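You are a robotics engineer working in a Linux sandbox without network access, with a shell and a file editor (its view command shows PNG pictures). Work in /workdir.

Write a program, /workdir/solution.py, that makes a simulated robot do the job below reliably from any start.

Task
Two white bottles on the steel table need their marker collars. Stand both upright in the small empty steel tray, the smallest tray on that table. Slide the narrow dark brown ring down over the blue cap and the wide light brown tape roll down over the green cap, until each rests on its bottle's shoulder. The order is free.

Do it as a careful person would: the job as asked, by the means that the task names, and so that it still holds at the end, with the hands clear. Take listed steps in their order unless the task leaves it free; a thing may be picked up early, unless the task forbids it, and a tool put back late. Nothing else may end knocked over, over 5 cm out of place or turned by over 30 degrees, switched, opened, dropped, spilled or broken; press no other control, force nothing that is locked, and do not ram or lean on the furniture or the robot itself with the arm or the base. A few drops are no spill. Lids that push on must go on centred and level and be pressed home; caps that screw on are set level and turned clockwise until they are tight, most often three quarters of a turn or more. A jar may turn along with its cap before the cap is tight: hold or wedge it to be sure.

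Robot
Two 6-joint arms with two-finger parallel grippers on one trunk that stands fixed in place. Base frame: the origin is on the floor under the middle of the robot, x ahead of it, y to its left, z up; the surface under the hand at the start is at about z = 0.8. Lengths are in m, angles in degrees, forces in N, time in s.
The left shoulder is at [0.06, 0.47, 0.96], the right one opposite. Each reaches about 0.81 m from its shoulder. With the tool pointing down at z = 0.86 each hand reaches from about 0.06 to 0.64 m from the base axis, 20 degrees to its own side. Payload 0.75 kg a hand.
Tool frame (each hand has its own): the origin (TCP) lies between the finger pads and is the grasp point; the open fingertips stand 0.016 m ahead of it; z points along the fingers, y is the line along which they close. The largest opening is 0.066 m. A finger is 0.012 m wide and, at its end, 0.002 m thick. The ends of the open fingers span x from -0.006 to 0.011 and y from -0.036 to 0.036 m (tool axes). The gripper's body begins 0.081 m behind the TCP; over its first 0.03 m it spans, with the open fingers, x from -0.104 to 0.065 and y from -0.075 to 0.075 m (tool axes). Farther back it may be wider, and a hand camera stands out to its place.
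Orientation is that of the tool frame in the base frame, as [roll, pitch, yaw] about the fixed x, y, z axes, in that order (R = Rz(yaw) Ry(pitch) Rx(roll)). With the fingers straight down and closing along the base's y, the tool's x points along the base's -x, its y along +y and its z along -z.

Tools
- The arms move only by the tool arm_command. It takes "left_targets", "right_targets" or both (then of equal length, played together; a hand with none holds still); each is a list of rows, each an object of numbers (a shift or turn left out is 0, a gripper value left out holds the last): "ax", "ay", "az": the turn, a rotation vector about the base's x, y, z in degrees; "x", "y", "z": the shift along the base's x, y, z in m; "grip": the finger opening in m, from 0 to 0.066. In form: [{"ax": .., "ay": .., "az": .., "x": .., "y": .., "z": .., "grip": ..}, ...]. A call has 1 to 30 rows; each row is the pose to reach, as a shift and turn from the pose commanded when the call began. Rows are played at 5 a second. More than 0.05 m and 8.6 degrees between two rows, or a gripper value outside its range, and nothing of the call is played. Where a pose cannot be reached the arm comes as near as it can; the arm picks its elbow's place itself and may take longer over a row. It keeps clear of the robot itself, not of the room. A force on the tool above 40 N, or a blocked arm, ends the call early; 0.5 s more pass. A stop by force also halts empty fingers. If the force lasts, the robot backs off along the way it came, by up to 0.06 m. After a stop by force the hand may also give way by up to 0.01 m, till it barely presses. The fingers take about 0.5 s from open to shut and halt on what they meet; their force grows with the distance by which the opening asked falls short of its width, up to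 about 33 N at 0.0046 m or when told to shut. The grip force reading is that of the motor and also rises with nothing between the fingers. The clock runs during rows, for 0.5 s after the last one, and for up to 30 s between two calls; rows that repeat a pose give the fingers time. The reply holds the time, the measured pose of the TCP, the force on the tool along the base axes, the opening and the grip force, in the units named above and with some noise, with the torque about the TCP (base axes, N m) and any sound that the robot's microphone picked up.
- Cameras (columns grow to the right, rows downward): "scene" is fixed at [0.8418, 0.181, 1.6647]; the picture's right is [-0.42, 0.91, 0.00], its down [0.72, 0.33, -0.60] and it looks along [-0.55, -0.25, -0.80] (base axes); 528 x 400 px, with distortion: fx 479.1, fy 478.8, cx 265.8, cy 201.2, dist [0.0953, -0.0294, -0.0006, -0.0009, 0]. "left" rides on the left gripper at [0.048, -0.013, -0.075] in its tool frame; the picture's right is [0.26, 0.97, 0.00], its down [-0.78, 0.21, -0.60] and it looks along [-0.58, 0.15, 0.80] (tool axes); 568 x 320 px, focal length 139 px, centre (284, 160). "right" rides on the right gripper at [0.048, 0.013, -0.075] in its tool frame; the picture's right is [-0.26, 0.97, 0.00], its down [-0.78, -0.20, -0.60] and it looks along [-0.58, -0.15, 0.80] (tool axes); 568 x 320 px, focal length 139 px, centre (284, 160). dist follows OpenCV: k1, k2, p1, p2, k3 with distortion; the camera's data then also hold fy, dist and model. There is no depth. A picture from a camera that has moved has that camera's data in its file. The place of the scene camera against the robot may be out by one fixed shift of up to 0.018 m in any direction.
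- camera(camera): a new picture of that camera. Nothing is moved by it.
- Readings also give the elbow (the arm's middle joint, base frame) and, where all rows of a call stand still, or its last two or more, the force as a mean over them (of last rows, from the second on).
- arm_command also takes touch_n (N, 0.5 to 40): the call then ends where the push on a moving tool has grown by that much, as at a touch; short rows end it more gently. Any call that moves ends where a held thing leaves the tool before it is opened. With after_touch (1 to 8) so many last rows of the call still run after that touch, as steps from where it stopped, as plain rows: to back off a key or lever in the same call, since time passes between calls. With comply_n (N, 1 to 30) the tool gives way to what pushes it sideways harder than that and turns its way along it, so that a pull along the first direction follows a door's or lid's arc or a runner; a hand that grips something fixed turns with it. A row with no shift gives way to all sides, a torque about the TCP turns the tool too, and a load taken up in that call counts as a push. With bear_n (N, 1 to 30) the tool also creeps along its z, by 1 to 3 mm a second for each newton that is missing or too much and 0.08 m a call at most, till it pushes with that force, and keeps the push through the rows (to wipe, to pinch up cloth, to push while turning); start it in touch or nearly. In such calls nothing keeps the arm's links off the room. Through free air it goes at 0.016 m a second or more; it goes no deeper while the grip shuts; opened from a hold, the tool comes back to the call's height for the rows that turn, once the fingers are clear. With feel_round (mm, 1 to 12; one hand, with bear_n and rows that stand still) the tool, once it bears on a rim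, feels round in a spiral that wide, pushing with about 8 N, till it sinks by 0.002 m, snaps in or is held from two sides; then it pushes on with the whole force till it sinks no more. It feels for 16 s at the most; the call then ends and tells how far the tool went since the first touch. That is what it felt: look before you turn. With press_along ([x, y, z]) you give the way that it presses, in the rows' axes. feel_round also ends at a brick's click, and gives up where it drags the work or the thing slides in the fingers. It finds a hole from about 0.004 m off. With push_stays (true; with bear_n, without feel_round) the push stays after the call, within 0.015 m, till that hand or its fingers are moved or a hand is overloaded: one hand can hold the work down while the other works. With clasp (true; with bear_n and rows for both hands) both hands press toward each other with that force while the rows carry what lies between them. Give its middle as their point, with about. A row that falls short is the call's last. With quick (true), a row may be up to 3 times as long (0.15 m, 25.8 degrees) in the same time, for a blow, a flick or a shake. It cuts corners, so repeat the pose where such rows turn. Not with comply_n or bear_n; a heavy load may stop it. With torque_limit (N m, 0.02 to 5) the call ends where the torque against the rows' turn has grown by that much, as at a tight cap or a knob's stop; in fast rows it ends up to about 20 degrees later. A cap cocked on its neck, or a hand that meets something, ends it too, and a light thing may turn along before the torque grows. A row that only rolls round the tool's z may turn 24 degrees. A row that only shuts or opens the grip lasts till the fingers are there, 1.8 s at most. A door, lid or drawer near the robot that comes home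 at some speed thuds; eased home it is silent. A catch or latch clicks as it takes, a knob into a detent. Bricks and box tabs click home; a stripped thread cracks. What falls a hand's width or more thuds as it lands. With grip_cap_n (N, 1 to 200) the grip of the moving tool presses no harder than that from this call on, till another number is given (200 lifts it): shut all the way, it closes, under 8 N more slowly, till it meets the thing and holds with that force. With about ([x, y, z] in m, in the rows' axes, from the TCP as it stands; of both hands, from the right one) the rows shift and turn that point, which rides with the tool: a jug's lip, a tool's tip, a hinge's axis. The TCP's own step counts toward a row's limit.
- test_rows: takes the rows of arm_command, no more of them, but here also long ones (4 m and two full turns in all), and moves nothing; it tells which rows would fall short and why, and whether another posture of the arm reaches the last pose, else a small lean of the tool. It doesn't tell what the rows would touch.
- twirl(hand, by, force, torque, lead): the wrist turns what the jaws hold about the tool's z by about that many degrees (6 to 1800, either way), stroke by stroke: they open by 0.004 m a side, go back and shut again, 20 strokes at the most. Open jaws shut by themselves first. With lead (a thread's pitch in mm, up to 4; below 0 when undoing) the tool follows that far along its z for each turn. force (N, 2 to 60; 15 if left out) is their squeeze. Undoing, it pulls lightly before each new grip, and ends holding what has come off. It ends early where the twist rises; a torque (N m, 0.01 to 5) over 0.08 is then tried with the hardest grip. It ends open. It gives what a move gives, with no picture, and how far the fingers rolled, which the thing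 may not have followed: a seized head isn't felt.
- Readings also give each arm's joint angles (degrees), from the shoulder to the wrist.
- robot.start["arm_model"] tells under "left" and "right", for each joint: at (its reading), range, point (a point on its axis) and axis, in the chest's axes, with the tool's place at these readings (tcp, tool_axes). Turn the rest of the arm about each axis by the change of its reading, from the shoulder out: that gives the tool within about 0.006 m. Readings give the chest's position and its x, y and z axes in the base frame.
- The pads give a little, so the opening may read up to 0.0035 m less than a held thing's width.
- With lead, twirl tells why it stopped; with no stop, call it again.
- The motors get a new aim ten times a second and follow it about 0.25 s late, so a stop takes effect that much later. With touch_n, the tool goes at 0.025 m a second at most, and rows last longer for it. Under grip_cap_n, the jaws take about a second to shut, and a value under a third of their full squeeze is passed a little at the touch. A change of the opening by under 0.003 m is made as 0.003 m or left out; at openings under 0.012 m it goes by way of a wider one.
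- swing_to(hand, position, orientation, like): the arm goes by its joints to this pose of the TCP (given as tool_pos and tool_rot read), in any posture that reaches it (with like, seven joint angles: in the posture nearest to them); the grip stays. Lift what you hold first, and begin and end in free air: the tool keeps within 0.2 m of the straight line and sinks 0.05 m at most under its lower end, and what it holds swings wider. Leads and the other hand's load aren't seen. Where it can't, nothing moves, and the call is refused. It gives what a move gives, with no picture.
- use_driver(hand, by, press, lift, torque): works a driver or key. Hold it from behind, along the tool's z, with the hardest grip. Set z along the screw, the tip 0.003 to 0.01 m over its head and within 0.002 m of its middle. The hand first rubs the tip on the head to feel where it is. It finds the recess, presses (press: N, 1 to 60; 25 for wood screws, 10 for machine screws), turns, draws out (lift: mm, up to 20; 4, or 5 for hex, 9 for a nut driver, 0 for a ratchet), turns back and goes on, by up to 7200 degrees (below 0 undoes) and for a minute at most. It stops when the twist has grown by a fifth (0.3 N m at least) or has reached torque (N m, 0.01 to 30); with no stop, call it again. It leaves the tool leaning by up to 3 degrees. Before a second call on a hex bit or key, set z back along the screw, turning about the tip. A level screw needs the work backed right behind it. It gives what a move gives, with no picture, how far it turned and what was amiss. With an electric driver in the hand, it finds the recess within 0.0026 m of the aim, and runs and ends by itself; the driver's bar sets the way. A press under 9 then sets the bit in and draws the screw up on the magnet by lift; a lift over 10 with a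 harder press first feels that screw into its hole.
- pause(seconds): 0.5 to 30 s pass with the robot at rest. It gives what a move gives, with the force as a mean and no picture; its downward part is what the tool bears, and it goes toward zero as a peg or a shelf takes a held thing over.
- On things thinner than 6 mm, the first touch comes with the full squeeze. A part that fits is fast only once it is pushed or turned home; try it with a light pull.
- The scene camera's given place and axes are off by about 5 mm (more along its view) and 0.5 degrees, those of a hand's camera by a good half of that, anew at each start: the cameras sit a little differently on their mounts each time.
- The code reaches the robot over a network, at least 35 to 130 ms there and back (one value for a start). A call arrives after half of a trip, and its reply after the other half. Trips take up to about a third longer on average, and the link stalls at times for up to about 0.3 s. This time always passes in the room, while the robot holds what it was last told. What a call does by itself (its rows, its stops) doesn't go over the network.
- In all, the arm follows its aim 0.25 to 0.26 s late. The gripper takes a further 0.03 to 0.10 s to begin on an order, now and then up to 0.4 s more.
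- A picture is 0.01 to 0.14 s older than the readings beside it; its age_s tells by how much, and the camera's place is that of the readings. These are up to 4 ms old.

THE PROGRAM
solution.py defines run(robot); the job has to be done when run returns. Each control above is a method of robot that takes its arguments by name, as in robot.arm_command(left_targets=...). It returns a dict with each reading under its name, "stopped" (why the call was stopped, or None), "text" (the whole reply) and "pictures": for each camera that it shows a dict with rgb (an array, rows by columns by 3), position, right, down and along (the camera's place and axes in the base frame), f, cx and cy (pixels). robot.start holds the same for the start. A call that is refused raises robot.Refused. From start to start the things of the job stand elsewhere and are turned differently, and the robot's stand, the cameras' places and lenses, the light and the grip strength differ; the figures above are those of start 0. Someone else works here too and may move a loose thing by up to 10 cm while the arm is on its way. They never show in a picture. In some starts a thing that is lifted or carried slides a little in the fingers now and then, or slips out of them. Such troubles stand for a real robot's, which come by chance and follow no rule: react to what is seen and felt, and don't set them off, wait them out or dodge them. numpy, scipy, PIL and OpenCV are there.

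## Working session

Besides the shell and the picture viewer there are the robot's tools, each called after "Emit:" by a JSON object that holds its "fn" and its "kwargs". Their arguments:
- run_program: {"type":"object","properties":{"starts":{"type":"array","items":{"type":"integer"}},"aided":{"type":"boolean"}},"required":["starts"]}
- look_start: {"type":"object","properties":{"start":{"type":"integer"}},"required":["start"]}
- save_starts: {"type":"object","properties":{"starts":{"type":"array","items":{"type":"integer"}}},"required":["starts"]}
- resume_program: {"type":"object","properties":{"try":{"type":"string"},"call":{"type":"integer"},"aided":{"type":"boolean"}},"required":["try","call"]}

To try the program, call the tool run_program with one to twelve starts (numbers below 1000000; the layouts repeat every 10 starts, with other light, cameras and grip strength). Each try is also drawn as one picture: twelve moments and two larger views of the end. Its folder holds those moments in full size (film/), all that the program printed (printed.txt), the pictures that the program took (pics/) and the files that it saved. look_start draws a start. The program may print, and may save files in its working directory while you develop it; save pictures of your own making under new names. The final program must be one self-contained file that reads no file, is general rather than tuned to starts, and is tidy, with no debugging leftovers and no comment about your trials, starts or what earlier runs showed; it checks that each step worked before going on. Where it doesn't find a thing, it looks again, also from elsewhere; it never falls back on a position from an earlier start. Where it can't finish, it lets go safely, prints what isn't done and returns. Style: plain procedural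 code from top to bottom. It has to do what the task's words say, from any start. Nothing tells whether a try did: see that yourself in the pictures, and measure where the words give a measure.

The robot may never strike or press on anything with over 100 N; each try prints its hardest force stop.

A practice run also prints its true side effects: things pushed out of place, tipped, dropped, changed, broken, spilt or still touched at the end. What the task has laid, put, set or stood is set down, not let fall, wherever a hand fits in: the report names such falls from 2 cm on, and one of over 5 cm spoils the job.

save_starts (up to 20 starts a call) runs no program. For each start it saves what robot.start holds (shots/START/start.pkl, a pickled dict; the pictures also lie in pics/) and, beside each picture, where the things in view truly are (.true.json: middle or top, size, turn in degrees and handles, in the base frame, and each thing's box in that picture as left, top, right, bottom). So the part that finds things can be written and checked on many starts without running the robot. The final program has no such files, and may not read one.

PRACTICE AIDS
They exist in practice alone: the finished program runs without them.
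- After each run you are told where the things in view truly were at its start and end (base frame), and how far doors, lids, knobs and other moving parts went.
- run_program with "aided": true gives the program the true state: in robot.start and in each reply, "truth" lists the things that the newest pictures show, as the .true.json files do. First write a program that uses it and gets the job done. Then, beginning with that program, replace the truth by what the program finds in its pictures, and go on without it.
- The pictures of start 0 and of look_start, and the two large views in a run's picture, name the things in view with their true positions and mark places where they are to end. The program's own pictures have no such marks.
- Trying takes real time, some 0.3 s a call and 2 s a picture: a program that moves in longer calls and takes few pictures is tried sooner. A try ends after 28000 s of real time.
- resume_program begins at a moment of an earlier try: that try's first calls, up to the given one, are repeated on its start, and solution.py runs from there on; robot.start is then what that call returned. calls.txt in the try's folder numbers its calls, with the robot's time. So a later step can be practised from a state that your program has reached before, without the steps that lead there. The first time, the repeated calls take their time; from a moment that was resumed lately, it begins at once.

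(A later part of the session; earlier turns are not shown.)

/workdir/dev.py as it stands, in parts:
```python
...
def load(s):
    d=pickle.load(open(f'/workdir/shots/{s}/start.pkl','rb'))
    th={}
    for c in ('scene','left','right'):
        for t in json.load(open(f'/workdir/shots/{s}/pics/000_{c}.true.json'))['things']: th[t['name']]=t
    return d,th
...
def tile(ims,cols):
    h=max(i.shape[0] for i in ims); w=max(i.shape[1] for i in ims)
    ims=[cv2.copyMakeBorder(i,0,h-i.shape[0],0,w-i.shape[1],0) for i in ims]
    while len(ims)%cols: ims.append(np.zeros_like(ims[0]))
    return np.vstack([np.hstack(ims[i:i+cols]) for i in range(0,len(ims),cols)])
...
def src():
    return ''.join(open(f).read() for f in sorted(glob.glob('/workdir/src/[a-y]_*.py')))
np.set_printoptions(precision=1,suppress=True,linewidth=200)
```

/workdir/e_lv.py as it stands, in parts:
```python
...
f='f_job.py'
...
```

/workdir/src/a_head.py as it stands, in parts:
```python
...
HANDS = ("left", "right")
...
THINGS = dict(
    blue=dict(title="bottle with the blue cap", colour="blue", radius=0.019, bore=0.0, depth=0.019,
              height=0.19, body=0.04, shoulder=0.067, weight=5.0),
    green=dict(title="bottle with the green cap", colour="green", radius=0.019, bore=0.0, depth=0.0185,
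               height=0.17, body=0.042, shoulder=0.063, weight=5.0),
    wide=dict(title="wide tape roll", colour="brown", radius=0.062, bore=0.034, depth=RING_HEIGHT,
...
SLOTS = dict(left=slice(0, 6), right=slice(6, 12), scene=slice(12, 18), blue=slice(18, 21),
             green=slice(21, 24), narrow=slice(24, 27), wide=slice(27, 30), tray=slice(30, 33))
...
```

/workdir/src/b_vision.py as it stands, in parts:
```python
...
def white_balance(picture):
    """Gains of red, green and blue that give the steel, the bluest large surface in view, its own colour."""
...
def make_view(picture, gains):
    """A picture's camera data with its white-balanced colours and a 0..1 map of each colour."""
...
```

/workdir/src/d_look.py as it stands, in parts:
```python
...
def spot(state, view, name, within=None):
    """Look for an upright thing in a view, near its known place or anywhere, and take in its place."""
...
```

```bash
cd /workdir && export OMP_NUM_THREADS=1 OPENBLAS_NUM_THREADS=1
cat > sp3.py <<'E'
import sys
from dev import *
exec(src())
from multiprocessing import Pool
def pic(f):
    p=json.load(open(f[:-4]+'.json')); p['rgb']=cv2.imread(f)[...,::-1].copy(); return p
def degrade(p,mode):
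    im=np.float32(p['rgb']); g=np.random.default_rng(0)
    for m in mode.split('+'):
        if m=='dark': im=im*0.65+g.normal(0,1.5,im.shape)
        if m=='bright': im=im*1.35
        if m=='blur': im=cv2.GaussianBlur(im,(0,0),1.0)
        if m=='noise': im=im+g.normal(0,6,im.shape)
        if m=='cold': im=im*np.exp([-.14,0,.14])
        if m=='warm': im=im*np.exp([.14,0,-.14])
        if m=='pale': im=im*0.8+0.2*im.mean(2,keepdims=True)
    return dict(p,rgb=np.clip(im,0,255).round())
_G={}
def mk(run,c,mode='none'):
    P={cam:pic(sorted(glob.glob(f'runs/{run}/pics/*_{cam}.png'))[1]) for cam in HANDS} if (run,mode) not in _G else None
    if P: _G[run,mode]={cam:white_balance(degrade(P[cam],mode)) for cam in HANDS}; _G[run]=[l.split()[2] if ' cam ' in l else None for l in open(f'runs/{run}/out.txt') if l[0]=='#']
    g=_G[run,mode][_G[run][c['i']-1]]
    if 'wb+' in mode+'+' and 'wbp' not in mode: pass
    if 'wbc' in mode: g=g*np.float32(np.exp([-.04,0,.04]))
    if 'wbw' in mode: g=g*np.float32(np.exp([.04,0,-.04]))
    v=make_view(degrade(c['pic'],mode),g); v.update(position=c['position'],axes=c['axes'],clear=np.unpackbits(c['clear']).reshape(v['light'].shape).astype(np.float32),camera='left'); return v
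got=[]
def learn(state,view,name,top,height): got.append(top)
def hide_thing(*a): pass
def standing_height(*a): return 0
def try_spot(v,c):
    st=dict(mean=np.zeros(33)); st['mean'][SLOTS[c['name']]]=c['near']
    return got[-1] if spot(st,v,c['name'],c['within']) else np.full(3,np.nan)
MODES=['none']+sys.argv[1].split(',') if __name__=='__main__' else []
def one(f):
    run=f[6:-4]
    return [(run,c['i'],c['name'],c['within'],c['near'],np.array([try_spot(mk(run,c,m),c) for m in MODES])) for c in pickle.load(open(f,'rb'))]
if __name__=='__main__':
    R=sum(Pool(2).map(one,sorted(glob.glob('spots/*.pkl'))),[]); pickle.dump((MODES,R),open('sp3.pkl','wb'))
    for n in THINGS:
        a=np.array([r[5] for r in R if r[2]==n]); e=np.linalg.norm(a-a[:,:1],axis=2)*1000
        print(n,len(a),' | '.join('%s fail %d err %.1f/%.1f'%(m,np.isnan(a[:,k,0]).sum(),*np.nanpercentile(e[:,k],[95,100])) for k,m in enumerate(MODES)))
    for r in R:
        bad=[m for k,m in enumerate(MODES) if not np.linalg.norm(r[5][k]-r[5][0])<r[3]/4]
        if bad: print(r[:4],bad if len(bad)<len(MODES) else 'all')
E
time python sp3.py dark,bright,blur,noise,cold,warm,pale,wbc,wbw
```

```text
  spot left green [ 0.4 -0.2  1. ] 0.98 1.00 1
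  spot left green [ 0.4 -0.2  1. ] 0.98 1.00 1
  spot left green [ 0.4 -0.2  1. ] 0.98 1.00 0
  spot left green [ 0.4 -0.2  1. ] 0.98 1.00 1
  spot left green [ 0.4 -0.2  1. ] 0.98 1.00 1
  spot left green [ 0.4 -0.2  1. ] 0.98 1.00 1
  spot left green [ 0.4 -0.2  1. ] 0.98 1.00 1
  spot left green [ 0.4 -0.2  1. ] 0.98 1.00 1
  spot left green [ 0.4 -0.2  1. ] 0.98 1.00 1
  spot left green [ 0.4 -0.2  1. ] 0.98 1.00 1
  spot left green [ 0.4 -0.2  1. ] 0.98 0.99 1
  spot left green [ 0.4 -0.2  1. ] 0.98 1.00 1
  spot left green [ 0.4 -0.2  1. ] 0.98 0.99 1
  spot left green [ 0.4 -0.2  1. ] 0.98 1.00 1
  spot left green [ 0.4 -0.2  1. ] 0.98 0.99 1
  spot left green [ 0.4 -0.2  1. ] 0.98 0.99 1
  spot left green [ 0.4 -0.2  1. ] 0.98 0.99 1
  spot left green [ 0.4 -0.2  1. ] 0.98 0.99 1
  spot left green [ 0.4 -0.2  1. ] 0.98 0.99 1
  spot left green [ 0.4 -0.2  1. ] 0.98 1.00 1
  spot left green [ 0.4 -0.2  1. ] 0.98 0.99 4
  spot left green [ 0.4 -0.2  1. ] 0.98 0.99 4
  spot left green [ 0.4 -0.2  1. ] 0.98 0.99 4
  spot left green [ 0.4 -0.2  1. ] 0.98 0.99 4
  spot left green [ 0.4 -0.2  1. ] 0.98 0.99 4
  spot left green [ 0.4 -0.2  1. ] 0.98 0.99 4
  spot left green [ 0.4 -0.2  1. ] 0.98 0.99 4
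  spot left green [ 0.4 -0.2  1. ] 0.98 0.99 4
  spot left green [ 0.4 -0.2  1. ] 0.98 0.99 4
  spot left green [ 0.4 -0.2  1. ] 0.98 0.99 4
  spot left green [ 0.3 -0.1  1. ] 0.98 1.00 2
  spot left green [ 0.3 -0.1  1. ] 0.98 1.00 2
  spot left green [ 0.3 -0.1  1. ] 0.98 1.00 2
  spot left green [ 0.3 -0.1  1. ] 0.98 1.00 2
  spot left green [ 0.3 -0.1  1. ] 0.98 1.00 2
  spot left green [ 0.3 -0.1  1. ] 0.98 1.00 2
  spot left green [ 0.3 -0.1  1. ] 0.98 1.00 2
  spot left green [ 0.3 -0.1  1. ] 0.98 1.00 2
  spot left green [ 0.3 -0.1  1. ] 0.98 1.00 2
  spot left green [ 0.3 -0.1  1. ] 0.98 1.00 2
  spot left green [ 0.3 -0.1  1. ] 0.98 0.99 3
  spot left green [ 0.3 -0.1  1. ] 0.98 0.99 3
  spot left green [ 0.3 -0.1  1. ] 0.98 0.99 3
  spot left green [ 0.3 -0.1  1. ] 0.98 0.99 3
  spot left green [ 0.3 -0.1  1. ] 0.98 1.00 2
  spot left green [ 0.3 -0.1  1. ] 0.98 0.99 3
  spot left green [ 0.3 -0.1  1. ] 0.98 0.99 3
  spot left green [ 0.3 -0.1  1. ] 0.98 0.99 3
  spot left green [ 0.3 -0.1  1. ] 0.98 0.99 3
  spot left green [ 0.3 -0.1  1. ] 0.98 0.99 3
  spot left green [ 0.3 -0.1  1. ] 0.98 0.99 5
  spot left green [ 0.3 -0.1  1. ] 0.98 0.97 5
  spot left green [ 0.3 -0.1  1. ] 0.98 0.97 4
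  spot left green [ 0.3 -0.1  1. ] 0.98 0.91 4
  spot left green [ 0.3 -0.1  1. ] 0.98 0.99 4
  spot left green [ 0.3 -0.1  1. ] 0.98 0.99 5
  spot left green [ 0.3 -0.1  1. ] 0.98 0.99 5
  spot left green [ 0.3 -0.1  1. ] 0.98 0.97 5
  spot left green [ 0.3 -0.1  1. ] 0.98 0.96 5
  spot left green [ 0.3 -0.1  1. ] 0.98 1.00 5
  spot left blue [0.4 0.4 1. ] 0.98 1.00 1
  spot left blue [0.4 0.4 1. ] 0.98 1.00 1
  spot left blue [0.4 0.4 1. ] 0.98 1.00 1
  spot left blue [0.4 0.4 1. ] 0.98 1.00 1
  spot left blue [0.4 0.4 1. ] 0.98 1.00 1
  spot left blue [0.4 0.4 1. ] 0.98 1.00 1
  spot left blue [0.4 0.4 1. ] 0.98 1.00 1
  spot left blue [0.4 0.4 1. ] 0.98 0.99 1
  spot left blue [0.4 0.4 1. ] 0.98 1.00 1
  spot left blue [0.4 0.4 1. ] 0.98 1.00 1
  spot left blue [0.4 0.4 1. ] 0.98 1.00 2
  spot left blue [0.4 0.4 1. ] 0.98 1.00 2
  spot left blue [0.4 0.4 1. ] 0.98 1.00 2
  spot left blue [0.4 0.4 1. ] 0.98 0.96 2
  spot left blue [0.4 0.4 1. ] 0.98 1.00 2
  spot left blue [0.4 0.4 1. ] 0.98 1.00 2
  spot left blue [0.4 0.4 1. ] 0.98 1.00 2
  spot left blue [0.4 0.4 1. ] 0.97 0.96 2
  spot left blue [0.4 0.4 1. ] 0.98 1.00 2
  spot left blue [0.4 0.4 1. ] 0.98 0.97 2
  spot left blue [0.4 0.4 1. ] 0.98 0.95 3
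  spot left blue [0.4 0.4 1. ] 0.98 0.93 2
  spot left blue [0.4 0.4 1. ] 0.98 0.96 3
  spot left blue [0.4 0.4 1. ] 0.98 0.93 2
  spot left blue [0.4 0.4 1. ] 0.98 0.97 2
  spot left blue [0.4 0.4 1. ] 0.98 0.95 3
  spot left blue [0.4 0.4 1. ] 0.98 0.93 3
  spot left blue [0.4 0.4 1. ] 0.92 0.88 2
  spot left blue [0.4 0.4 1. ] 0.98 0.96 2
  spot left blue [0.4 0.4 1. ] 0.97 0.89 2
  spot left wide [0.3 0.1 0.9] 0.89 0.92 3
  spot left wide [0.3 0.1 0.9] 0.91 0.92 3
  spot left wide [0.3 0.1 0.9] 0.89 0.91 3
  spot left wide [0.3 0.1 0.9] 0.88 0.92 3
  spot left wide [0.3 0.1 0.9] 0.89 0.91 3
  spot left wide [0.3 0.1 0.9] 0.89 0.92 3
  spot left wide [0.3 0.1 0.9] 0.89 0.92 3
  spot left wide [0.3 0.1 0.9] 0.93 0.89 3
  spot left wide [0.3 0.1 0.9] 0.93 0.90 3
  spot left wide [0.3 0.1 0.9] 0.84 0.90 3
  spot left wide [0.3 0.1 0.8] 0.94 0.87 2
  spot left wide [0.3 0.1 0.8] 0.95 0.88 1
  spot left wide [0.3 0.1 0.8] 0.94 0.87 2
  spot left wide [0.3 0.1 0.8] 0.92 0.88 2
  spot left wide [0.3 0.1 0.8] 0.96 0.88 1
  spot left wide [0.3 0.1 0.8] 0.94 0.88 1
  spot left wide [0.3 0.1 0.8] 0.94 0.88 2
  spot left wide [0.3 0.1 0.8] 0.96 0.84 2
  spot left wide [0.3 0.1 0.8] 0.97 0.85 1
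  spot left wide [0.3 0.1 0.8] 0.89 0.87 1
  spot left wide [0.3 0.1 0.8] 0.89 0.90 1
  spot left wide [0.3 0.1 0.8] 0.90 0.87 1
  spot left wide [0.3 0.1 0.8] 0.89 0.88 1
  spot left wide [0.3 0.1 0.8] 0.89 0.85 1
  spot left wide [0.3 0.1 0.8] 0.90 0.87 1
  spot left wide [0.3 0.1 0.8] 0.89 0.90 1
  spot left wide [0.3 0.1 0.8] 0.89 0.90 1
  spot left wide [0.3 0.1 0.8] 0.78 0.82 1
  spot left wide [0.3 0.1 0.8] 0.90 0.83 1
  spot left wide [0.3 0.1 0.8] 0.87 0.90 1
  spot left narrow [0.3 0.4 0.8] 0.91 0.86 0
  spot left narrow [0.3 0.4 0.8] 0.89 0.85 0
  spot left narrow [0.3 0.4 0.8] 0.91 0.86 0
  spot left narrow [0.3 0.4 0.8] 0.89 0.75 0
  spot left narrow [0.3 0.4 0.8] 0.90 0.87 0
  spot left narrow [0.3 0.4 0.8] 0.91 0.87 0
  spot left narrow [0.3 0.4 0.8] 0.91 0.88 0
  spot left narrow [0.3 0.4 0.8] 0.73 0.78 0
  spot left narrow [0.3 0.4 0.8] 0.83 0.80 0
  spot left narrow [0.3 0.4 0.8] 0.89 0.89 0
  spot left narrow [0.3 0.4 0.8] 0.87 0.88 0
  spot left narrow [0.3 0.4 0.8] 0.87 0.86 0
  spot left narrow [0.3 0.4 0.8] 0.87 0.87 0
  spot left narrow [0.3 0.4 0.8] 0.86 0.81 0
  spot left narrow [0.3 0.4 0.8] 0.88 0.88 0
  spot left narrow [0.3 0.4 0.8] 0.87 0.88 0
  spot left narrow [0.3 0.4 0.8] 0.87 0.88 0
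  spot left narrow [0.3 0.4 0.8] 0.79 0.84 0
  spot left narrow [0.3 0.4 0.8] 0.87 0.85 0
  spot left narrow [0.3 0.4 0.8] 0.86 0.87 0
  spot left narrow [0.3 0.4 0.8] 0.89 0.95 0
  spot left narrow [0.3 0.4 0.8] 0.90 0.95 0
  spot left narrow [0.3 0.4 0.8] 0.89 0.94 0
  spot left narrow [0.3 0.4 0.8] 0.89 0.89 0
  spot left narrow [0.3 0.4 0.8] 0.90 0.94 0
  spot left narrow [0.3 0.4 0.8] 0.89 0.94 0
  spot left narrow [0.3 0.4 0.8] 0.89 0.94 0
  spot left narrow [0.3 0.4 0.8] 0.79 0.86 0
  spot left narrow [0.3 0.4 0.8] 0.88 0.89 0
  spot left narrow [0.3 0.4 0.8] 0.88 0.95 0
  spot left green [ 0.5 -0.5  1. ] 0.98 1.00 1
  spot left green [ 0.5 -0.5  1. ] 0.98 1.00 1
  spot left green [ 0.5 -0.5  1. ] 0.98 1.00 1
  spot left green [ 0.5 -0.5  1. ] 0.98 1.00 1
  spot left green [ 0.5 -0.5  1. ] 0.98 1.00 1
  spot left green [ 0.5 -0.5  1. ] 0.98 1.00 1
  spot left green [ 0.5 -0.5  1. ] 0.98 1.00 1
  spot left green [ 0.5 -0.5  1. ] 0.98 1.00 1
  spot left green [ 0.5 -0.5  1. ] 0.98 1.00 1
  spot left green [ 0.5 -0.5  1. ] 0.98 1.00 1
  spot left green [ 0.5 -0.5  1. ] 0.98 1.00 2
  spot left green [ 0.5 -0.5  1. ] 0.98 1.00 2
  spot left green [ 0.5 -0.5  1. ] 0.98 1.00 2
  spot left green [ 0.5 -0.5  1. ] 0.98 1.00 2
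  spot left green [ 0.5 -0.5  1. ] 0.98 1.00 2
  spot left green [ 0.5 -0.5  1. ] 0.98 1.00 2
  spot left green [ 0.5 -0.5  1. ] 0.98 1.00 2
  spot left green [ 0.5 -0.5  1. ] 0.98 1.00 2
  spot left green [ 0.5 -0.5  1. ] 0.98 1.00 2
  spot left green [ 0.5 -0.5  1. ] 0.98 1.00 2
  spot left green [ 0.5 -0.5  1. ] 0.98 1.00 3
  spot left green [ 0.5 -0.5  1. ] 0.98 1.00 3
  spot left green [ 0.5 -0.5  1. ] 0.98 1.00 3
  spot left green [ 0.5 -0.5  1. ] 0.98 1.00 3
  spot left green [ 0.5 -0.5  1. ] 0.98 1.00 3
  spot left green [ 0.5 -0.5  1. ] 0.98 1.00 3
  spot left green [ 0.5 -0.5  1. ] 0.98 1.00 3
  spot left green [ 0.5 -0.5  1. ] 0.98 1.00 3
  spot left green [ 0.5 -0.5  1. ] 0.98 1.00 3
  spot left green [ 0.5 -0.5  1. ] 0.98 1.00 3
  spot left blue [0.4 0.2 1. ] 0.98 0.99 2  spot left green [ 0.5 -0.2  1. ] 0.98 0.97 4
  spot left green [ 0.5 -0.2  1. ] 0.98 0.96 4
  spot left green [ 0.5 -0.2  1. ] 0.98 0.99 4
  spot left green [ 0.5 -0.2  1. ] 0.98 0.96 4
  spot left green [ 0.5 -0.2  1. ] 0.98 0.97 4
  spot left green [ 0.5 -0.2  1. ] 0.98 0.97 4
  spot left green [ 0.5 -0.2  1. ] 0.98 0.99 4
  spot left green [ 0.5 -0.2  1. ] 0.98 0.97 4
  spot left green [ 0.5 -0.2  1. ] 0.98 0.99 4
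  spot left green [ 0.5 -0.2  1. ] 0.98 0.97 4
  spot left green [ 0.5 -0.2  1. ] 0.98 0.99 4
  spot left green [ 0.5 -0.2  1. ] 0.98 0.99 4
  spot left green [ 0.5 -0.2  1. ] 0.98 0.99 4
  spot left green [ 0.5 -0.2  1. ] 0.98 0.97 5
  spot left green [ 0.5 -0.2  1. ] 0.98 0.99 4
  spot left green [ 0.5 -0.2  1. ] 0.98 0.99 4
  spot left green [ 0.5 -0.2  1. ] 0.98 0.99 4
  spot left green [ 0.5 -0.2  1. ] 0.98 0.99 4
  spot left green [ 0.5 -0.2  1. ] 0.98 0.99 4
  spot left green [ 0.5 -0.2  1. ] 0.98 0.99 4
  spot left green [ 0.5 -0.2  1. ] 0.98 0.99 5
  spot left green [ 0.5 -0.2  1. ] 0.98 1.00 5
  spot left green [ 0.5 -0.2  1. ] 0.98 0.99 5
  spot left green [ 0.5 -0.2  1. ] 0.98 0.99 5
  spot left green [ 0.5 -0.2  1. ] 0.98 1.00 5
  spot left green [ 0.5 -0.2  1. ] 0.98 1.00 5
  spot left green [ 0.5 -0.2  1. ] 0.98 0.99 5
  spot left green [ 0.5 -0.2  1. ] 0.98 1.00 5
  spot left green [ 0.5 -0.2  1. ] 0.98 1.00 5
  spot left green [ 0.5 -0.2  1. ] 0.98 0.99 5
  spot left blue [0.4 0.4 1. ] 0.98 1.00 2
  spot left blue [0.4 0.4 1. ] 0.98 1.00 2
  spot left blue [0.4 0.4 1. ] 0.98 1.00 2
  spot left blue [0.4 0.4 1. ] 0.98 0.99 2
  spot left blue [0.4 0.4 1. ] 0.98 1.00 1
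  spot left blue [0.4 0.4 1. ] 0.98 1.00 1
  spot left blue [0.4 0.4 1. ] 0.98 1.00 2
  spot left blue [0.4 0.4 1. ] 0.98 0.99 1
  spot left blue [0.4 0.4 1. ] 0.98 1.00 2
  spot left blue [0.4 0.4 1. ] 0.98 1.00 2
  spot left blue [0.4 0.4 1. ] 0.98 0.97 3
  spot left blue [0.4 0.4 1. ] 0.98 0.97 3
  spot left blue [0.4 0.4 1. ] 0.98 1.00 3
  spot left blue [0.4 0.4 1. ] 0.98 0.97 3
  spot left blue [0.4 0.4 1. ] 0.98 0.96 3
  spot left blue [0.4 0.4 1. ] 0.98 0.97 3
  spot left blue [0.4 0.4 1. ] 0.98 0.97 3
  spot left blue [0.4 0.4 1. ] 0.98 0.96 3
  spot left blue [0.4 0.4 1. ] 0.98 0.99 3
  spot left blue [0.4 0.4 1. ] 0.98 0.96 3
  spot left blue [0.4 0.4 1. ] 0.98 0.92 3
  spot left blue [0.4 0.4 1. ] 0.98 0.93 3
  spot left blue [0.4 0.4 1. ] 0.98 0.93 3
  spot left blue [0.4 0.4 1. ] 0.98 0.88 3
  spot left blue [0.4 0.4 1. ] 0.98 0.91 3
  spot left blue [0.4 0.4 1. ] 0.98 0.92 3
  spot left blue [0.4 0.4 1. ] 0.98 0.92 3
  spot left blue [0.4 0.4 1. ] 0.97 0.89 3
  spot left blue [0.4 0.4 1. ] 0.98 0.83 3
  spot left blue [0.4 0.4 1. ] 0.98 0.88 3
  spot left wide [ 0.3 -0.   0.8] 0.93 0.82 2
  spot left wide [ 0.3 -0.   0.8] 0.93 0.83 2
  spot left wide [ 0.3 -0.   0.8] 0.56 0.45 4
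  spot left wide [ 0.3 -0.   0.8] 0.93 0.80 1
  spot left wide [ 0.3 -0.   0.8] 0.95 0.80 2
  spot left wide [ 0.3 -0.   0.8] 0.93 0.83 1
  spot left wide [ 0.3 -0.   0.8] 0.90 0.78 2
  spot left wide [ 0.3 -0.   0.8] 0.82 0.76 2
  spot left wide [ 0.3 -0.   0.8] 0.86 0.74 2
  spot left wide [ 0.3 -0.   0.8] 0.97 0.84 1
  spot left wide [ 0.3 -0.   0.8] 0.94 0.66 2
  spot left wide [ 0.3 -0.   0.8] 0.94 0.65 2
  spot left wide [ 0.3 -0.   0.8] 0.90 0.61 2
  spot left wide [ 0.3 -0.   0.8] 0.94 0.59 2
  spot left wide [ 0.3 -0.   0.8] 0.94 0.63 2
  spot left wide [ 0.3 -0.   0.8] 0.94 0.67 2
  spot left wide [ 0.3 -0.   0.8] 0.94 0.64 2
  spot left wide [ 0.3 -0.   0.8] 0.89 0.55 2
  spot left wide [ 0.3 -0.   0.8] 0.93 0.58 2
  spot left wide [ 0.3 -0.   0.8] 0.95 0.74 2
  spot left wide [ 0.3 -0.   0.8] 0.84 0.66 1
  spot left wide [ 0.3 -0.   0.8] 0.84 0.62 1
  spot left wide [ 0.3 -0.   0.8] 0.83 0.59 2
  spot left wide [ 0.3 -0.   0.8] 0.84 0.62 1
  spot left wide [ 0.3 -0.   0.8] 0.83 0.64 1
  spot left wide [ 0.3 -0.   0.8] 0.84 0.65 1
  spot left wide [ 0.3 -0.   0.8] 0.84 0.66 1
  spot left wide [ 0.3 -0.   0.8] 0.78 0.63 1
  spot left wide [ 0.3 -0.   0.8] 0.83 0.64 1
  spot left wide [ 0.3 -0.   0.8] 0.84 0.65 1
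  spot left wide [ 0.3 -0.1  0.8] 0.85 0.72 2
  spot left wide [ 0.3 -0.1  0.8] 0.85 0.71 2
  spot left wide [ 0.3 -0.1  0.8] 0.59 0.21 6
  spot left wide [ 0.3 -0.1  0.8] 0.85 0.70 2
  spot left wide [ 0.3 -0.1  0.8] 0.85 0.72 2
  spot left wide [ 0.3 -0.1  0.8] 0.86 0.72 2
  spot left wide [ 0.3 -0.1  0.8] 0.75 0.64 2
  spot left wide [ 0.3 -0.1  0.8] 0.74 0.65 2
  spot left wide [ 0.3 -0.1  0.8] 0.77 0.66 2
  spot left wide [ 0.3 -0.1  0.8] 0.91 0.80 2
  spot left wide [ 0.3 -0.1  0.8] 0.94 0.74 1
  spot left wide [ 0.3 -0.1  0.8] 0.94 0.72 1
  spot left wide [ 0.3 -0.1  0.8] 0.84 0.70 1
  spot left wide [ 0.3 -0.1  0.8] 0.94 0.68 1
  spot left wide [ 0.3 -0.1  0.8] 0.94 0.70 1
  spot left wide [ 0.3 -0.1  0.8] 0.94 0.73 1
  spot left wide [ 0.3 -0.1  0.8] 0.94 0.73 1
  spot left wide [ 0.3 -0.1  0.8] 0.85 0.68 1
  spot left wide [ 0.3 -0.1  0.8] 0.90 0.69 1
  spot left wide [ 0.3 -0.1  0.8] 0.96 0.74 1
  spot left wide [ 0.3 -0.1  0.8] 0.68 0.71 1
  spot left wide [ 0.3 -0.1  0.8] 0.68 0.74 1
  spot left wide [ 0.3 -0.1  0.8] 0.61 0.40 2
  spot left wide [ 0.3 -0.1  0.8] 0.68 0.71 1
  spot left wide [ 0.3 -0.1  0.8] 0.70 0.71 1
  spot left wide [ 0.3 -0.1  0.8] 0.68 0.73 1
  spot left wide [ 0.3 -0.1  0.8] 0.68 0.73 1
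  spot left wide [ 0.3 -0.1  0.8] 0.54 0.71 1
  spot left wide [ 0.3 -0.1  0.8] 0.61 0.69 1
  spot left wide [ 0.3 -0.1  0.8] 0.71 0.77 0
  spot left narrow [0.2 0.2 0.8] 0.91 0.81 0
  spot left narrow [0.2 0.2 0.8] 0.91 0.79 0
  spot left narrow [0.2 0.2 0.8] 0.91 0.81 0
  spot left narrow [0.2 0.2 0.8] 0.89 0.70 0
  spot left narrow [0.2 0.2 0.8] 0.92 0.84 0
  spot left narrow [0.2 0.2 0.8] 0.91 0.80 0
  spot left narrow [0.2 0.2 0.8] 0.91 0.81 0
  spot left narrow [0.2 0.2 0.8] 0.74 0.67 0
  spot left narrow [0.2 0.2 0.8] 0.86 0.74 0
  spot left narrow [0.2 0.2 0.8] 0.89 0.85 0
  spot left narrow [0.2 0.2 0.8] 0.97 0.98 0
  spot left narrow [0.2 0.2 0.8] 0.97 0.98 0
  spot left narrow [0.2 0.2 0.8] 0.96 0.98 0
  spot left narrow [0.2 0.2 0.8] 0.96 0.96 0
  spot left narrow [0.2 0.2 0.8] 0.97 0.97 0
  spot left narrow [0.2 0.2 0.8] 0.97 0.98 0
  spot left narrow [0.2 0.2 0.8] 0.97 0.98 0
  spot left narrow [0.2 0.2 0.8] 0.86 0.96 0
  spot left narrow [0.2 0.2 0.8] 0.94 0.96 0
  spot left narrow [0.2 0.2 0.8] 0.97 0.98 0
  spot left narrow [0.2 0.2 0.8] 0.87 1.00 0
  spot left narrow [0.2 0.2 0.8] 0.88 0.98 0
  spot left narrow [0.2 0.2 0.8] 0.88 0.98 0
  spot left narrow [0.2 0.2 0.8] 0.86 0.98 0
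  spot left narrow [0.2 0.2 0.8] 0.88 0.95 0
  spot left narrow [0.2 0.2 0.8] 0.87 0.99 0
  spot left narrow [0.2 0.2 0.8] 0.87 1.00 0
  spot left narrow [0.2 0.2 0.8] 0.81 0.83 0
  spot left narrow [0.2 0.2 0.8] 0.86 0.89 0
  spot left narrow [0.2 0.2 0.8] 0.85 1.00 0
< truncated lines 331-7773 >
...ow [0.3 0.2 0.8] 0.96 0.89 1
  spot left narrow [0.3 0.2 0.8] 0.96 0.95 1
  spot left narrow [0.3 0.2 0.8] 0.96 0.95 1
  spot left narrow [0.3 0.2 0.8] 0.81 0.77 1
  spot left narrow [0.3 0.2 0.8] 0.92 0.82 1
  spot left narrow [0.3 0.2 0.8] 0.96 0.95 1
  spot left narrow [0.3 0.2 0.8] 0.87 0.89 1
  spot left narrow [0.3 0.2 0.8] 0.88 0.85 1
  spot left narrow [0.3 0.2 0.8] 0.87 0.92 1
  spot left narrow [0.3 0.2 0.8] 0.86 0.85 1
  spot left narrow [0.3 0.2 0.8] 0.90 0.86 1
  spot left narrow [0.3 0.2 0.8] 0.87 0.90 1
  spot left narrow [0.3 0.2 0.8] 0.87 0.92 1
  spot left narrow [0.3 0.2 0.8] 0.75 0.65 1
  spot left narrow [0.3 0.2 0.8] 0.82 0.78 1
  spot left narrow [0.3 0.2 0.8] 0.87 0.97 1
  spot left green [ 0.5 -0.3  1. ] 0.98 1.00 2
  spot left green [ 0.5 -0.3  1. ] 0.98 1.00 2
  spot left green [ 0.5 -0.3  1. ] 0.98 1.00 2
  spot left green [ 0.5 -0.3  1. ] 0.98 1.00 2
  spot left green [ 0.5 -0.3  1. ] 0.98 1.00 2
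  spot left green [ 0.5 -0.3  1. ] 0.98 1.00 2
  spot left green [ 0.5 -0.3  1. ] 0.98 1.00 2
  spot left green [ 0.5 -0.3  1. ] 0.98 1.00 2
  spot left green [ 0.5 -0.3  1. ] 0.98 1.00 2
  spot left green [ 0.5 -0.3  1. ] 0.98 1.00 2
  spot left green [ 0.5 -0.3  1. ] 0.98 1.00 3
  spot left green [ 0.5 -0.3  1. ] 0.98 1.00 3
  spot left green [ 0.5 -0.3  1. ] 0.98 1.00 3
  spot left green [ 0.5 -0.3  1. ] 0.98 1.00 3
  spot left green [ 0.5 -0.3  1. ] 0.98 1.00 3
  spot left green [ 0.5 -0.3  1. ] 0.98 1.00 3
  spot left green [ 0.5 -0.3  1. ] 0.98 0.99 3
  spot left green [ 0.5 -0.3  1. ] 0.98 1.00 3
  spot left green [ 0.5 -0.3  1. ] 0.98 1.00 3
  spot left green [ 0.5 -0.3  1. ] 0.98 1.00 3
  spot left green [ 0.5 -0.3  1. ] 0.98 1.00 4
  spot left green [ 0.5 -0.3  1. ] 0.98 1.00 4
  spot left green [ 0.5 -0.3  1. ] 0.98 1.00 4
  spot left green [ 0.5 -0.3  1. ] 0.98 0.99 4
  spot left green [ 0.5 -0.3  1. ] 0.98 1.00 4
  spot left green [ 0.5 -0.3  1. ] 0.98 1.00 4
  spot left green [ 0.5 -0.3  1. ] 0.98 1.00 4
  spot left green [ 0.5 -0.3  1. ] 0.98 1.00 4
  spot left green [ 0.5 -0.3  1. ] 0.98 1.00 4
  spot left green [ 0.5 -0.3  1. ] 0.98 1.00 4
  spot left blue [0.3 0.2 1. ] 0.98 1.00 3
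  spot left blue [0.3 0.2 1. ] 0.97 1.00 3
  spot left blue [0.3 0.2 1. ] 0.98 1.00 3
  spot left blue [0.3 0.2 1. ] 0.97 0.95 4
  spot left blue [0.3 0.2 1. ] 0.98 1.00 3
  spot left blue [0.3 0.2 1. ] 0.97 1.00 3
  spot left blue [0.3 0.2 1. ] 0.98 1.00 3
  spot left blue [0.3 0.2 1. ] 0.74 1.00 3
  spot left blue [0.3 0.2 1. ] 0.98 1.00 3
  spot left blue [0.3 0.2 1. ] 0.85 1.00 3
  spot left blue [0.3 0.2 1. ] 0.98 0.91 2
  spot left blue [0.3 0.2 1. ] 0.97 0.86 2
  spot left blue [0.3 0.2 1. ] 0.98 0.92 2
  spot left blue [0.3 0.2 1. ] 0.97 0.87 2
  spot left blue [0.3 0.2 1. ] 0.97 0.88 2
  spot left blue [0.3 0.2 1. ] 0.98 0.92 2
  spot left blue [0.3 0.2 1. ] 0.98 0.89 2
  spot left blue [0.3 0.2 1. ] 0.91 0.74 2
  spot left blue [0.3 0.2 1. ] 0.98 0.92 2
  spot left blue [0.3 0.2 1. ] 0.96 0.80 2
  spot left blue [0.3 0.2 1. ] 0.97 0.78 5
  spot left blue [0.3 0.2 1. ] 0.97 0.75 4
  spot left blue [0.3 0.2 1. ] 0.97 0.76 6
  spot left blue [0.3 0.2 1. ] 0.97 0.70 3
  spot left blue [0.3 0.2 1. ] 0.96 0.75 5
  spot left blue [0.3 0.2 1. ] 0.97 0.79 4
  spot left blue [0.3 0.2 1. ] 0.97 0.78 5
  spot left blue [0.3 0.2 1. ] 0.98 0.70 3
  spot left blue [0.3 0.2 1. ] 0.93 0.79 6
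  spot left blue [0.3 0.2 1. ] 0.98 0.83 2
  spot left wide [ 0.3 -0.3  0.8] 0.89 0.83 3
  spot left wide [ 0.3 -0.3  0.8] 0.89 0.80 3
  spot left wide [ 0.3 -0.3  0.8] 0.84 0.78 3
  spot left wide [ 0.3 -0.3  0.8] 0.89 0.76 3
  spot left wide [ 0.3 -0.3  0.8] 0.90 0.82 3
  spot left wide [ 0.3 -0.3  0.8] 0.89 0.85 3
  spot left wide [ 0.3 -0.3  0.8] 0.89 0.84 3
  spot left wide [ 0.3 -0.3  0.8] 0.74 0.79 3
  spot left wide [ 0.3 -0.3  0.8] 0.83 0.83 3
  spot left wide [ 0.3 -0.3  0.8] 0.92 0.83 3
  spot left wide [ 0.3 -0.3  0.8] 0.93 0.74 2
  spot left wide [ 0.3 -0.3  0.8] 0.92 0.73 2
  spot left wide [ 0.3 -0.3  0.8] 0.92 0.74 2
  spot left wide [ 0.3 -0.3  0.8] 0.92 0.73 2
  spot left wide [ 0.3 -0.3  0.8] 0.94 0.72 2
  spot left wide [ 0.3 -0.3  0.8] 0.93 0.74 2
  spot left wide [ 0.3 -0.3  0.8] 0.93 0.74 2
  spot left wide [ 0.3 -0.3  0.8] 0.78 0.66 2
  spot left wide [ 0.3 -0.3  0.8] 0.85 0.68 2
  spot left wide [ 0.3 -0.3  0.8] 0.97 0.74 2
  spot left wide [ 0.3 -0.3  0.8] 0.87 0.68 1
  spot left wide [ 0.3 -0.3  0.8] 0.87 0.68 1
  spot left wide [ 0.3 -0.3  0.8] 0.87 0.69 1
  spot left wide [ 0.3 -0.3  0.8] 0.87 0.68 1
  spot left wide [ 0.3 -0.3  0.8] 0.87 0.69 1
  spot left wide [ 0.3 -0.3  0.8] 0.87 0.69 1
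  spot left wide [ 0.3 -0.3  0.8] 0.87 0.69 1
  spot left wide [ 0.3 -0.3  0.8] 0.79 0.65 1
  spot left wide [ 0.3 -0.3  0.8] 0.85 0.65 1
  spot left wide [ 0.3 -0.3  0.8] 0.87 0.74 1
  spot left narrow [0.3 0.  0.8] 0.94 0.86 2
  spot left narrow [0.3 0.  0.8] 0.93 0.84 2
  spot left narrow [0.3 0.  0.8] 0.94 0.85 2
  spot left narrow [0.3 0.  0.8] 0.91 0.81 2
  spot left narrow [0.3 0.  0.8] 0.94 0.84 2
  spot left narrow [0.3 0.  0.8] 0.94 0.84 2
  spot left narrow [0.3 0.  0.8] 0.94 0.85 2
  spot left narrow [0.3 0.  0.8] 0.79 0.77 2
  spot left narrow [0.3 0.  0.8] 0.88 0.80 2
  spot left narrow [0.3 0.  0.8] 0.92 0.87 2
  spot left narrow [0.3 0.  0.8] 0.94 0.92 2
  spot left narrow [0.3 0.  0.8] 0.94 0.86 2
  spot left narrow [0.3 0.  0.8] 0.94 0.92 2
  spot left narrow [0.3 0.  0.8] 0.92 0.83 1
  spot left narrow [0.3 0.  0.8] 0.97 0.87 2
  spot left narrow [0.3 0.  0.8] 0.94 0.94 2
  spot left narrow [0.3 0.  0.8] 0.94 0.92 2
  spot left narrow [0.3 0.  0.8] 0.82 0.78 2
  spot left narrow [0.3 0.  0.8] 0.92 0.84 2
  spot left narrow [0.3 0.  0.8] 0.93 0.96 2
  spot left narrow [0.3 0.  0.8] 0.60 0.59 2
  spot left narrow [0.3 0.  0.8] 0.60 0.46 2
  spot left narrow [0.3 0.  0.8] 0.60 0.59 2
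  spot left narrow [0.3 0.  0.8] 0.59 0.46 2
  spot left narrow [0.3 0.  0.8] 0.65 0.48 2
  spot left narrow [0.3 0.  0.8] 0.61 0.59 2
  spot left narrow [0.3 0.  0.8] 0.60 0.59 2
  spot left narrow [0.3 0.  0.8] 0.51 0.42 2
  spot left narrow [0.3 0.  0.8] 0.55 0.56 2
  spot left narrow [0.3 0.  0.8] 0.63 0.66 2
  spot left narrow [0.3 0.  0.8] 0.66 0.57 1
  spot left narrow [0.3 0.  0.8] 0.66 0.49 1
  spot left narrow [0.3 0.  0.8] 0.66 0.59 2
  spot left narrow [0.3 0.  0.8] 0.65 0.46 1
  spot left narrow [0.3 0.  0.8] 0.57 0.57 2
  spot left narrow [0.3 0.  0.8] 0.66 0.53 2
  spot left narrow [0.3 0.  0.8] 0.66 0.56 2
  spot left narrow [0.3 0.  0.8] 0.45 0.40 1
  spot left narrow [0.3 0.  0.8] 0.64 0.50 1
  spot left narrow [0.3 0.  0.8] 0.65 0.70 2
  spot left narrow [0.3 0.  0.8] 0.57 0.55 1
  spot left narrow [0.3 0.  0.8] 0.57 0.46 1
  spot left narrow [0.3 0.  0.8] 0.58 0.56 1
  spot left narrow [0.3 0.  0.8] 0.56 0.39 1
  spot left narrow [0.3 0.  0.8] 0.60 0.54 1
  spot left narrow [0.3 0.  0.8] 0.58 0.56 1
  spot left narrow [0.3 0.  0.8] 0.58 0.55 1
  spot left narrow [0.3 0.  0.8] 0.47 0.38 1
  spot left narrow [0.3 0.  0.8] 0.53 0.46 1
  spot left narrow [0.3 0.  0.8] 0.59 0.72 2
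 0.98 0.99 4
  spot left green [ 0.5 -0.3  1. ] 0.98 0.97 4
  spot left green [ 0.5 -0.3  1. ] 0.98 1.00 5
  spot left green [ 0.5 -0.3  1. ] 0.98 0.99 4
  spot left green [ 0.5 -0.3  1. ] 0.98 0.93 5
  spot left green [ 0.5 -0.3  1. ] 0.98 0.96 5
  spot left green [ 0.5 -0.3  1. ] 0.98 0.92 5
  spot left green [ 0.5 -0.3  1. ] 0.98 0.93 5
  spot left green [ 0.5 -0.3  1. ] 0.98 0.95 5
  spot left green [ 0.5 -0.3  1. ] 0.98 0.95 5
  spot left green [ 0.5 -0.3  1. ] 0.98 0.95 5
  spot left green [ 0.5 -0.3  1. ] 0.98 0.91 5
  spot left green [ 0.5 -0.3  1. ] 0.98 0.95 5
  spot left green [ 0.5 -0.3  1. ] 0.98 0.95 5
  spot left blue [0.3 0.4 1. ] 0.98 0.99 2
  spot left blue [0.3 0.4 1. ] 0.98 1.00 2
  spot left blue [0.3 0.4 1. ] 0.98 1.00 2
  spot left blue [0.3 0.4 1. ] 0.98 0.97 2
  spot left blue [0.3 0.4 1. ] 0.98 0.99 2
  spot left blue [0.3 0.4 1. ] 0.98 0.99 2
  spot left blue [0.3 0.4 1. ] 0.98 1.00 2
  spot left blue [0.3 0.4 1. ] 0.98 1.00 2
  spot left blue [0.3 0.4 1. ] 0.98 1.00 2
  spot left blue [0.3 0.4 1. ] 0.98 0.99 2
  spot left blue [0.3 0.4 1. ] 0.98 0.99 3
  spot left blue [0.3 0.4 1. ] 0.98 0.96 4
  spot left blue [0.3 0.4 1. ] 0.98 0.99 3
  spot left blue [0.3 0.4 1. ] 0.98 0.97 3
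  spot left blue [0.3 0.4 1. ] 0.98 0.96 4
  spot left blue [0.3 0.4 1. ] 0.98 0.99 3
  spot left blue [0.3 0.4 1. ] 0.98 0.99 3
  spot left blue [0.3 0.4 1. ] 0.98 0.96 4
  spot left blue [0.3 0.4 1. ] 0.98 0.99 4
  spot left blue [0.3 0.4 1. ] 0.98 0.97 3
  spot left blue [0.3 0.4 1. ] 0.98 0.96 4
  spot left blue [0.3 0.4 1. ] 0.98 0.97 4
  spot left blue [0.3 0.4 1. ] 0.98 0.97 4
  spot left blue [0.3 0.4 1. ] 0.98 0.95 4
  spot left blue [0.3 0.4 1. ] 0.98 0.97 4
  spot left blue [0.3 0.4 1. ] 0.98 0.96 4
  spot left blue [0.3 0.4 1. ] 0.98 0.96 4
  spot left blue [0.3 0.4 1. ] 0.98 0.92 4
  spot left blue [0.3 0.4 1. ] 0.98 0.97 4
  spot left blue [0.3 0.4 1. ] 0.98 0.95 4
  spot left wide [ 0.3 -0.1  0.8] 0.88 0.84 2
  spot left wide [ 0.3 -0.1  0.8] 0.88 0.82 2
  spot left wide [ 0.3 -0.1  0.8] 0.75 0.75 2
  spot left wide [ 0.3 -0.1  0.8] 0.87 0.82 2
  spot left wide [ 0.3 -0.1  0.8] 0.89 0.84 2
  spot left wide [ 0.3 -0.1  0.8] 0.88 0.83 2
  spot left wide [ 0.3 -0.1  0.8] 0.88 0.83 2
  spot left wide [ 0.3 -0.1  0.8] 0.77 0.73 2
  spot left wide [ 0.3 -0.1  0.8] 0.81 0.73 2
  spot left wide [ 0.3 -0.1  0.8] 0.92 0.86 2
  spot left wide [0.3 0.  0.8] 0.73 0.88 2
  spot left wide [0.3 0.  0.8] 0.73 0.87 2
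  spot left wide [0.3 0.  0.8] 0.57 0.57 2
  spot left wide [0.3 0.  0.8] 0.73 0.85 2
  spot left wide [0.3 0.  0.8] 0.78 0.87 2
  spot left wide [0.3 0.  0.8] 0.75 0.88 2
  spot left wide [0.3 0.  0.8] 0.74 0.87 2
  spot left wide [0.3 0.  0.8] 0.52 0.79 2
  spot left wide [0.3 0.  0.8] 0.59 0.80 2
  spot left wide [0.3 0.  0.8] 0.82 0.93 2
  spot left wide [0.3 0.  0.8] 0.76 0.78 2
  spot left wide [0.3 0.  0.8] 0.76 0.74 2
  spot left wide [0.3 0.  0.8] 0.59 0.45 2
  spot left wide [0.3 0.  0.8] 0.77 0.73 2
  spot left wide [0.3 0.  0.8] 0.76 0.73 2
  spot left wide [0.3 0.  0.8] 0.76 0.79 2
  spot left wide [0.3 0.  0.8] 0.76 0.76 2
  spot left wide [0.3 0.  0.8] 0.66 0.66 2
  spot left wide [0.3 0.  0.8] 0.73 0.73 2
  spot left wide [0.3 0.  0.8] 0.74 0.82 2
  spot left wide [0.3 0.  0.8] 0.74 0.70 1
  spot left wide [0.3 0.  0.8] 0.74 0.69 2
  spot left wide [0.3 0.  0.9] 0.73 0.33 7
  spot left wide [0.3 0.  0.8] 0.74 0.69 2
  spot left wide [0.3 0.  0.8] 0.76 0.69 2
  spot left wide [0.3 0.  0.8] 0.75 0.72 1
  spot left wide [0.3 0.  0.8] 0.74 0.62 2
  spot left wide [0.3 0.  0.8] 0.61 0.62 2
  spot left wide [0.3 0.  0.8] 0.70 0.62 2
  spot left wide [0.3 0.  0.8] 0.76 0.81 1
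  spot left narrow [0.3 0.2 0.8] 0.78 0.79 0
  spot left narrow [0.3 0.2 0.8] 0.78 0.76 1
  spot left narrow [0.3 0.2 0.8] 0.79 0.79 0
  spot left narrow [0.3 0.2 0.8] 0.76 0.74 0
  spot left narrow [0.3 0.2 0.8] 0.81 0.78 0
  spot left narrow [0.3 0.2 0.8] 0.79 0.79 0
  spot left narrow [0.3 0.2 0.8] 0.79 0.79 0
  spot left narrow [0.3 0.2 0.8] 0.60 0.53 1
  spot left narrow [0.3 0.2 0.8] 0.73 0.64 1
  spot left narrow [0.3 0.2 0.8] 0.81 0.87 1
  spot left narrow [0.3 0.2 0.8] 0.94 0.89 1
  spot left narrow [0.3 0.2 0.8] 0.94 0.87 1
  spot left narrow [0.3 0.2 0.8] 0.95 0.89 1
  spot left narrow [0.3 0.2 0.8] 0.93 0.84 1
  spot left narrow [0.3 0.2 0.8] 0.96 0.88 1
  spot left narrow [0.3 0.2 0.8] 0.95 0.89 1
  spot left narrow [0.3 0.2 0.8] 0.95 0.89 1
  spot left narrow [0.3 0.2 0.8] 0.82 0.67 1
  spot left narrow [0.3 0.2 0.8] 0.91 0.74 1
  spot left narrow [0.3 0.2 0.8] 0.97 0.92 1
  spot left narrow [0.3 0.2 0.8] 0.82 0.76 1
  spot left narrow [0.3 0.2 0.8] 0.81 0.72 1
  spot left narrow [0.3 0.2 0.8] 0.82 0.76 1
  spot left narrow [0.3 0.2 0.8] 0.80 0.71 1
  spot left narrow [0.3 0.2 0.8] 0.83 0.74 1
  spot left narrow [0.3 0.2 0.8] 0.82 0.77 1
  spot left narrow [0.3 0.2 0.8] 0.82 0.77 1
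  spot left narrow [0.3 0.2 0.8] 0.70 0.54 1
  spot left narrow [0.3 0.2 0.8] 0.77 0.62 1
  spot left narrow [0.3 0.2 0.8] 0.83 0.86 1
blue 211 none fail 0 err 0.0/0.0 | dark fail 0 err 0.2/2.7 | bright fail 0 err 1.5/8.9 | blur fail 0 err 0.7/1.2 | noise fail 0 err 0.5/3.0 | cold fail 0 err 0.3/0.8 | warm fail 0 err 0.3/2.7 | pale fail 1 err 0.6/13.6 | wbc fail 0 err 0.4/2.8 | wbw fail 0 err 0.6/2.8
green 212 none fail 0 err 0.0/0.0 | dark fail 0 err 0.2/0.6 | bright fail 0 err 0.9/3.5 | blur fail 0 err 0.6/0.8 | noise fail 0 err 0.4/1.0 | cold fail 0 err 0.2/0.5 | warm fail 0 err 0.2/3.6 | pale fail 0 err 0.2/3.5 | wbc fail 0 err 0.2/3.7 | wbw fail 0 err 0.2/0.3
wide 209 none fail 5 err 0.0/0.0 | dark fail 5 err 0.9/6.5 | bright fail 15 err 2.7/6.2 | blur fail 5 err 0.8/4.3 | noise fail 5 err 1.0/5.4 | cold fail 5 err 0.3/5.3 | warm fail 5 err 0.4/5.3 | pale fail 8 err 2.9/8.5 | wbc fail 5 err 2.3/7.5 | wbw fail 5 err 1.6/6.2
narrow 177 none fail 5 err 0.0/0.0 | dark fail 5 err 0.2/0.3 | bright fail 6 err 0.7/8.2 | blur fail 5 err 0.5/1.5 | noise fail 5 err 0.3/0.5 | cold fail 5 err 0.1/2.2 | warm fail 7 err 0.1/0.3 | pale fail 9 err 0.6/1.5 | wbc fail 6 err 0.8/5.0 | wbw fail 5 err 0.2/0.4
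('017_start27', 33, 'blue', 0.015) ['pale']
('017_start44', 55, 'wide', 0.015) ['pale']
('017_start45', 75, 'wide', 0.015) ['dark', 'bright', 'noise', 'cold', 'warm', 'pale']
('017_start47', 75, 'narrow', 0.05) ['bright']
('017_start49', 70, 'wide', 0.05) ['bright']
('017_start50', 75, 'narrow', 0.05) ['warm']
('018_start54', 55, 'wide', 0.015) ['pale']
('018_start55', 77, 'narrow', 0.025) all
('018_start60', 33, 'blue', 0.015) ['pale']
('018_start60', 55, 'wide', 0.015) ['dark', 'bright', 'noise', 'pale', 'wbc']
('018_start60', 74, 'wide', 0.015) ['pale']
('018_start62', 134, 'narrow', 0.025) ['pale', 'wbc']
('018_start63', 81, 'narrow', 0.025) all
('018_start67', 55, 'wide', 0.015) ['pale', 'wbc']
('018_start67', 77, 'narrow', 0.025) all
('019_start65', 55, 'wide', 0.015) ['bright', 'blur', 'pale', 'wbw']
('019_start65', 78, 'narrow', 0.025) all
('019_start66', 53, 'wide', 0.025) all
('019_start68', 55, 'wide', 0.015) ['dark', 'noise']
('019_start69', 92, 'wide', 0.015) ['bright']
('019_start69', 125, 'wide', 0.05) ['bright']
('019_start69', 129, 'wide', 0.015) ['bright']
('019_start73', 55, 'wide', 0.025) all
('030_start100', 69, 'wide', 0.05) ['bright']
('030_start544', 55, 'wide', 0.015) ['pale']
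('031_start45', 57, 'wide', 0.015) ['pale', 'wbc', 'wbw']
('031_start49', 70, 'wide', 0.05) ['bright']
('031_start49', 107, 'wide', 0.05) ['bright']
('031_start50', 76, 'narrow', 0.05) ['warm', 'pale']
('031_start544', 81, 'wide', 0.05) ['bright']
('031_start544', 85, 'wide', 0.015) ['bright']
('031_start544', 129, 'narrow', 0.025) all
('031_start63', 53, 'wide', 0.025) all
('031_start63', 69, 'wide', 0.015) ['bright']
('031_start73', 90, 'wide', 0.025) all
('031_start766', 53, 'wide', 0.025) all
('033_start8666', 82, 'narrow', 0.015) ['pale']
('033_start8666', 84, 'narrow', 0.015) ['pale']
real	4m6.650s
user	7m16.448s
sys	0m35.450s
```

```bash
cd /workdir && export OMP_NUM_THREADS=1 OPENBLAS_NUM_THREADS=1
python - <<'E'
s=open('dev.py').read()
s=s.replace("return ''.join(open(f).read() for f in sorted(glob.glob('/workdir/src/[a-y]_*.py')))","return ''.join(l for f in sorted(glob.glob('/workdir/src/[a-y]_*.py')) for l in open(f) if '# DEV' not in l)")
open('dev.py','w').write(s)
E
cat > sp4.py <<'E'
from sp3 import *
ims=[]
for a in sys.argv[1:]:
    run,i,mode=a.split(':')
    for c in pickle.load(open(f'spots/{run}.pkl','rb')):
        if c['i']==int(i):
            v=mk(run,c,mode); ims+=[np.clip(v['rgb'][...,::-1],0,255).astype(np.uint8),np.dstack([v[THINGS[c['name']]['colour']]*255]*3).astype(np.uint8)]
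ims+=[cv2.imread('runs/031_start50/pics/000_left.png'),cv2.imread('runs/031_start50/pics/002_left.png')]
cv2.imwrite('v/z.png',cv2.resize(tile(ims,4),None,fx=.7,fy=.7,interpolation=cv2.INTER_AREA))
E
python sp4.py 017_start49:70:none 017_start49:70:bright 019_start69:129:bright 031_start50:76:none 031_start50:76:warm
```

```text
(no output)
```

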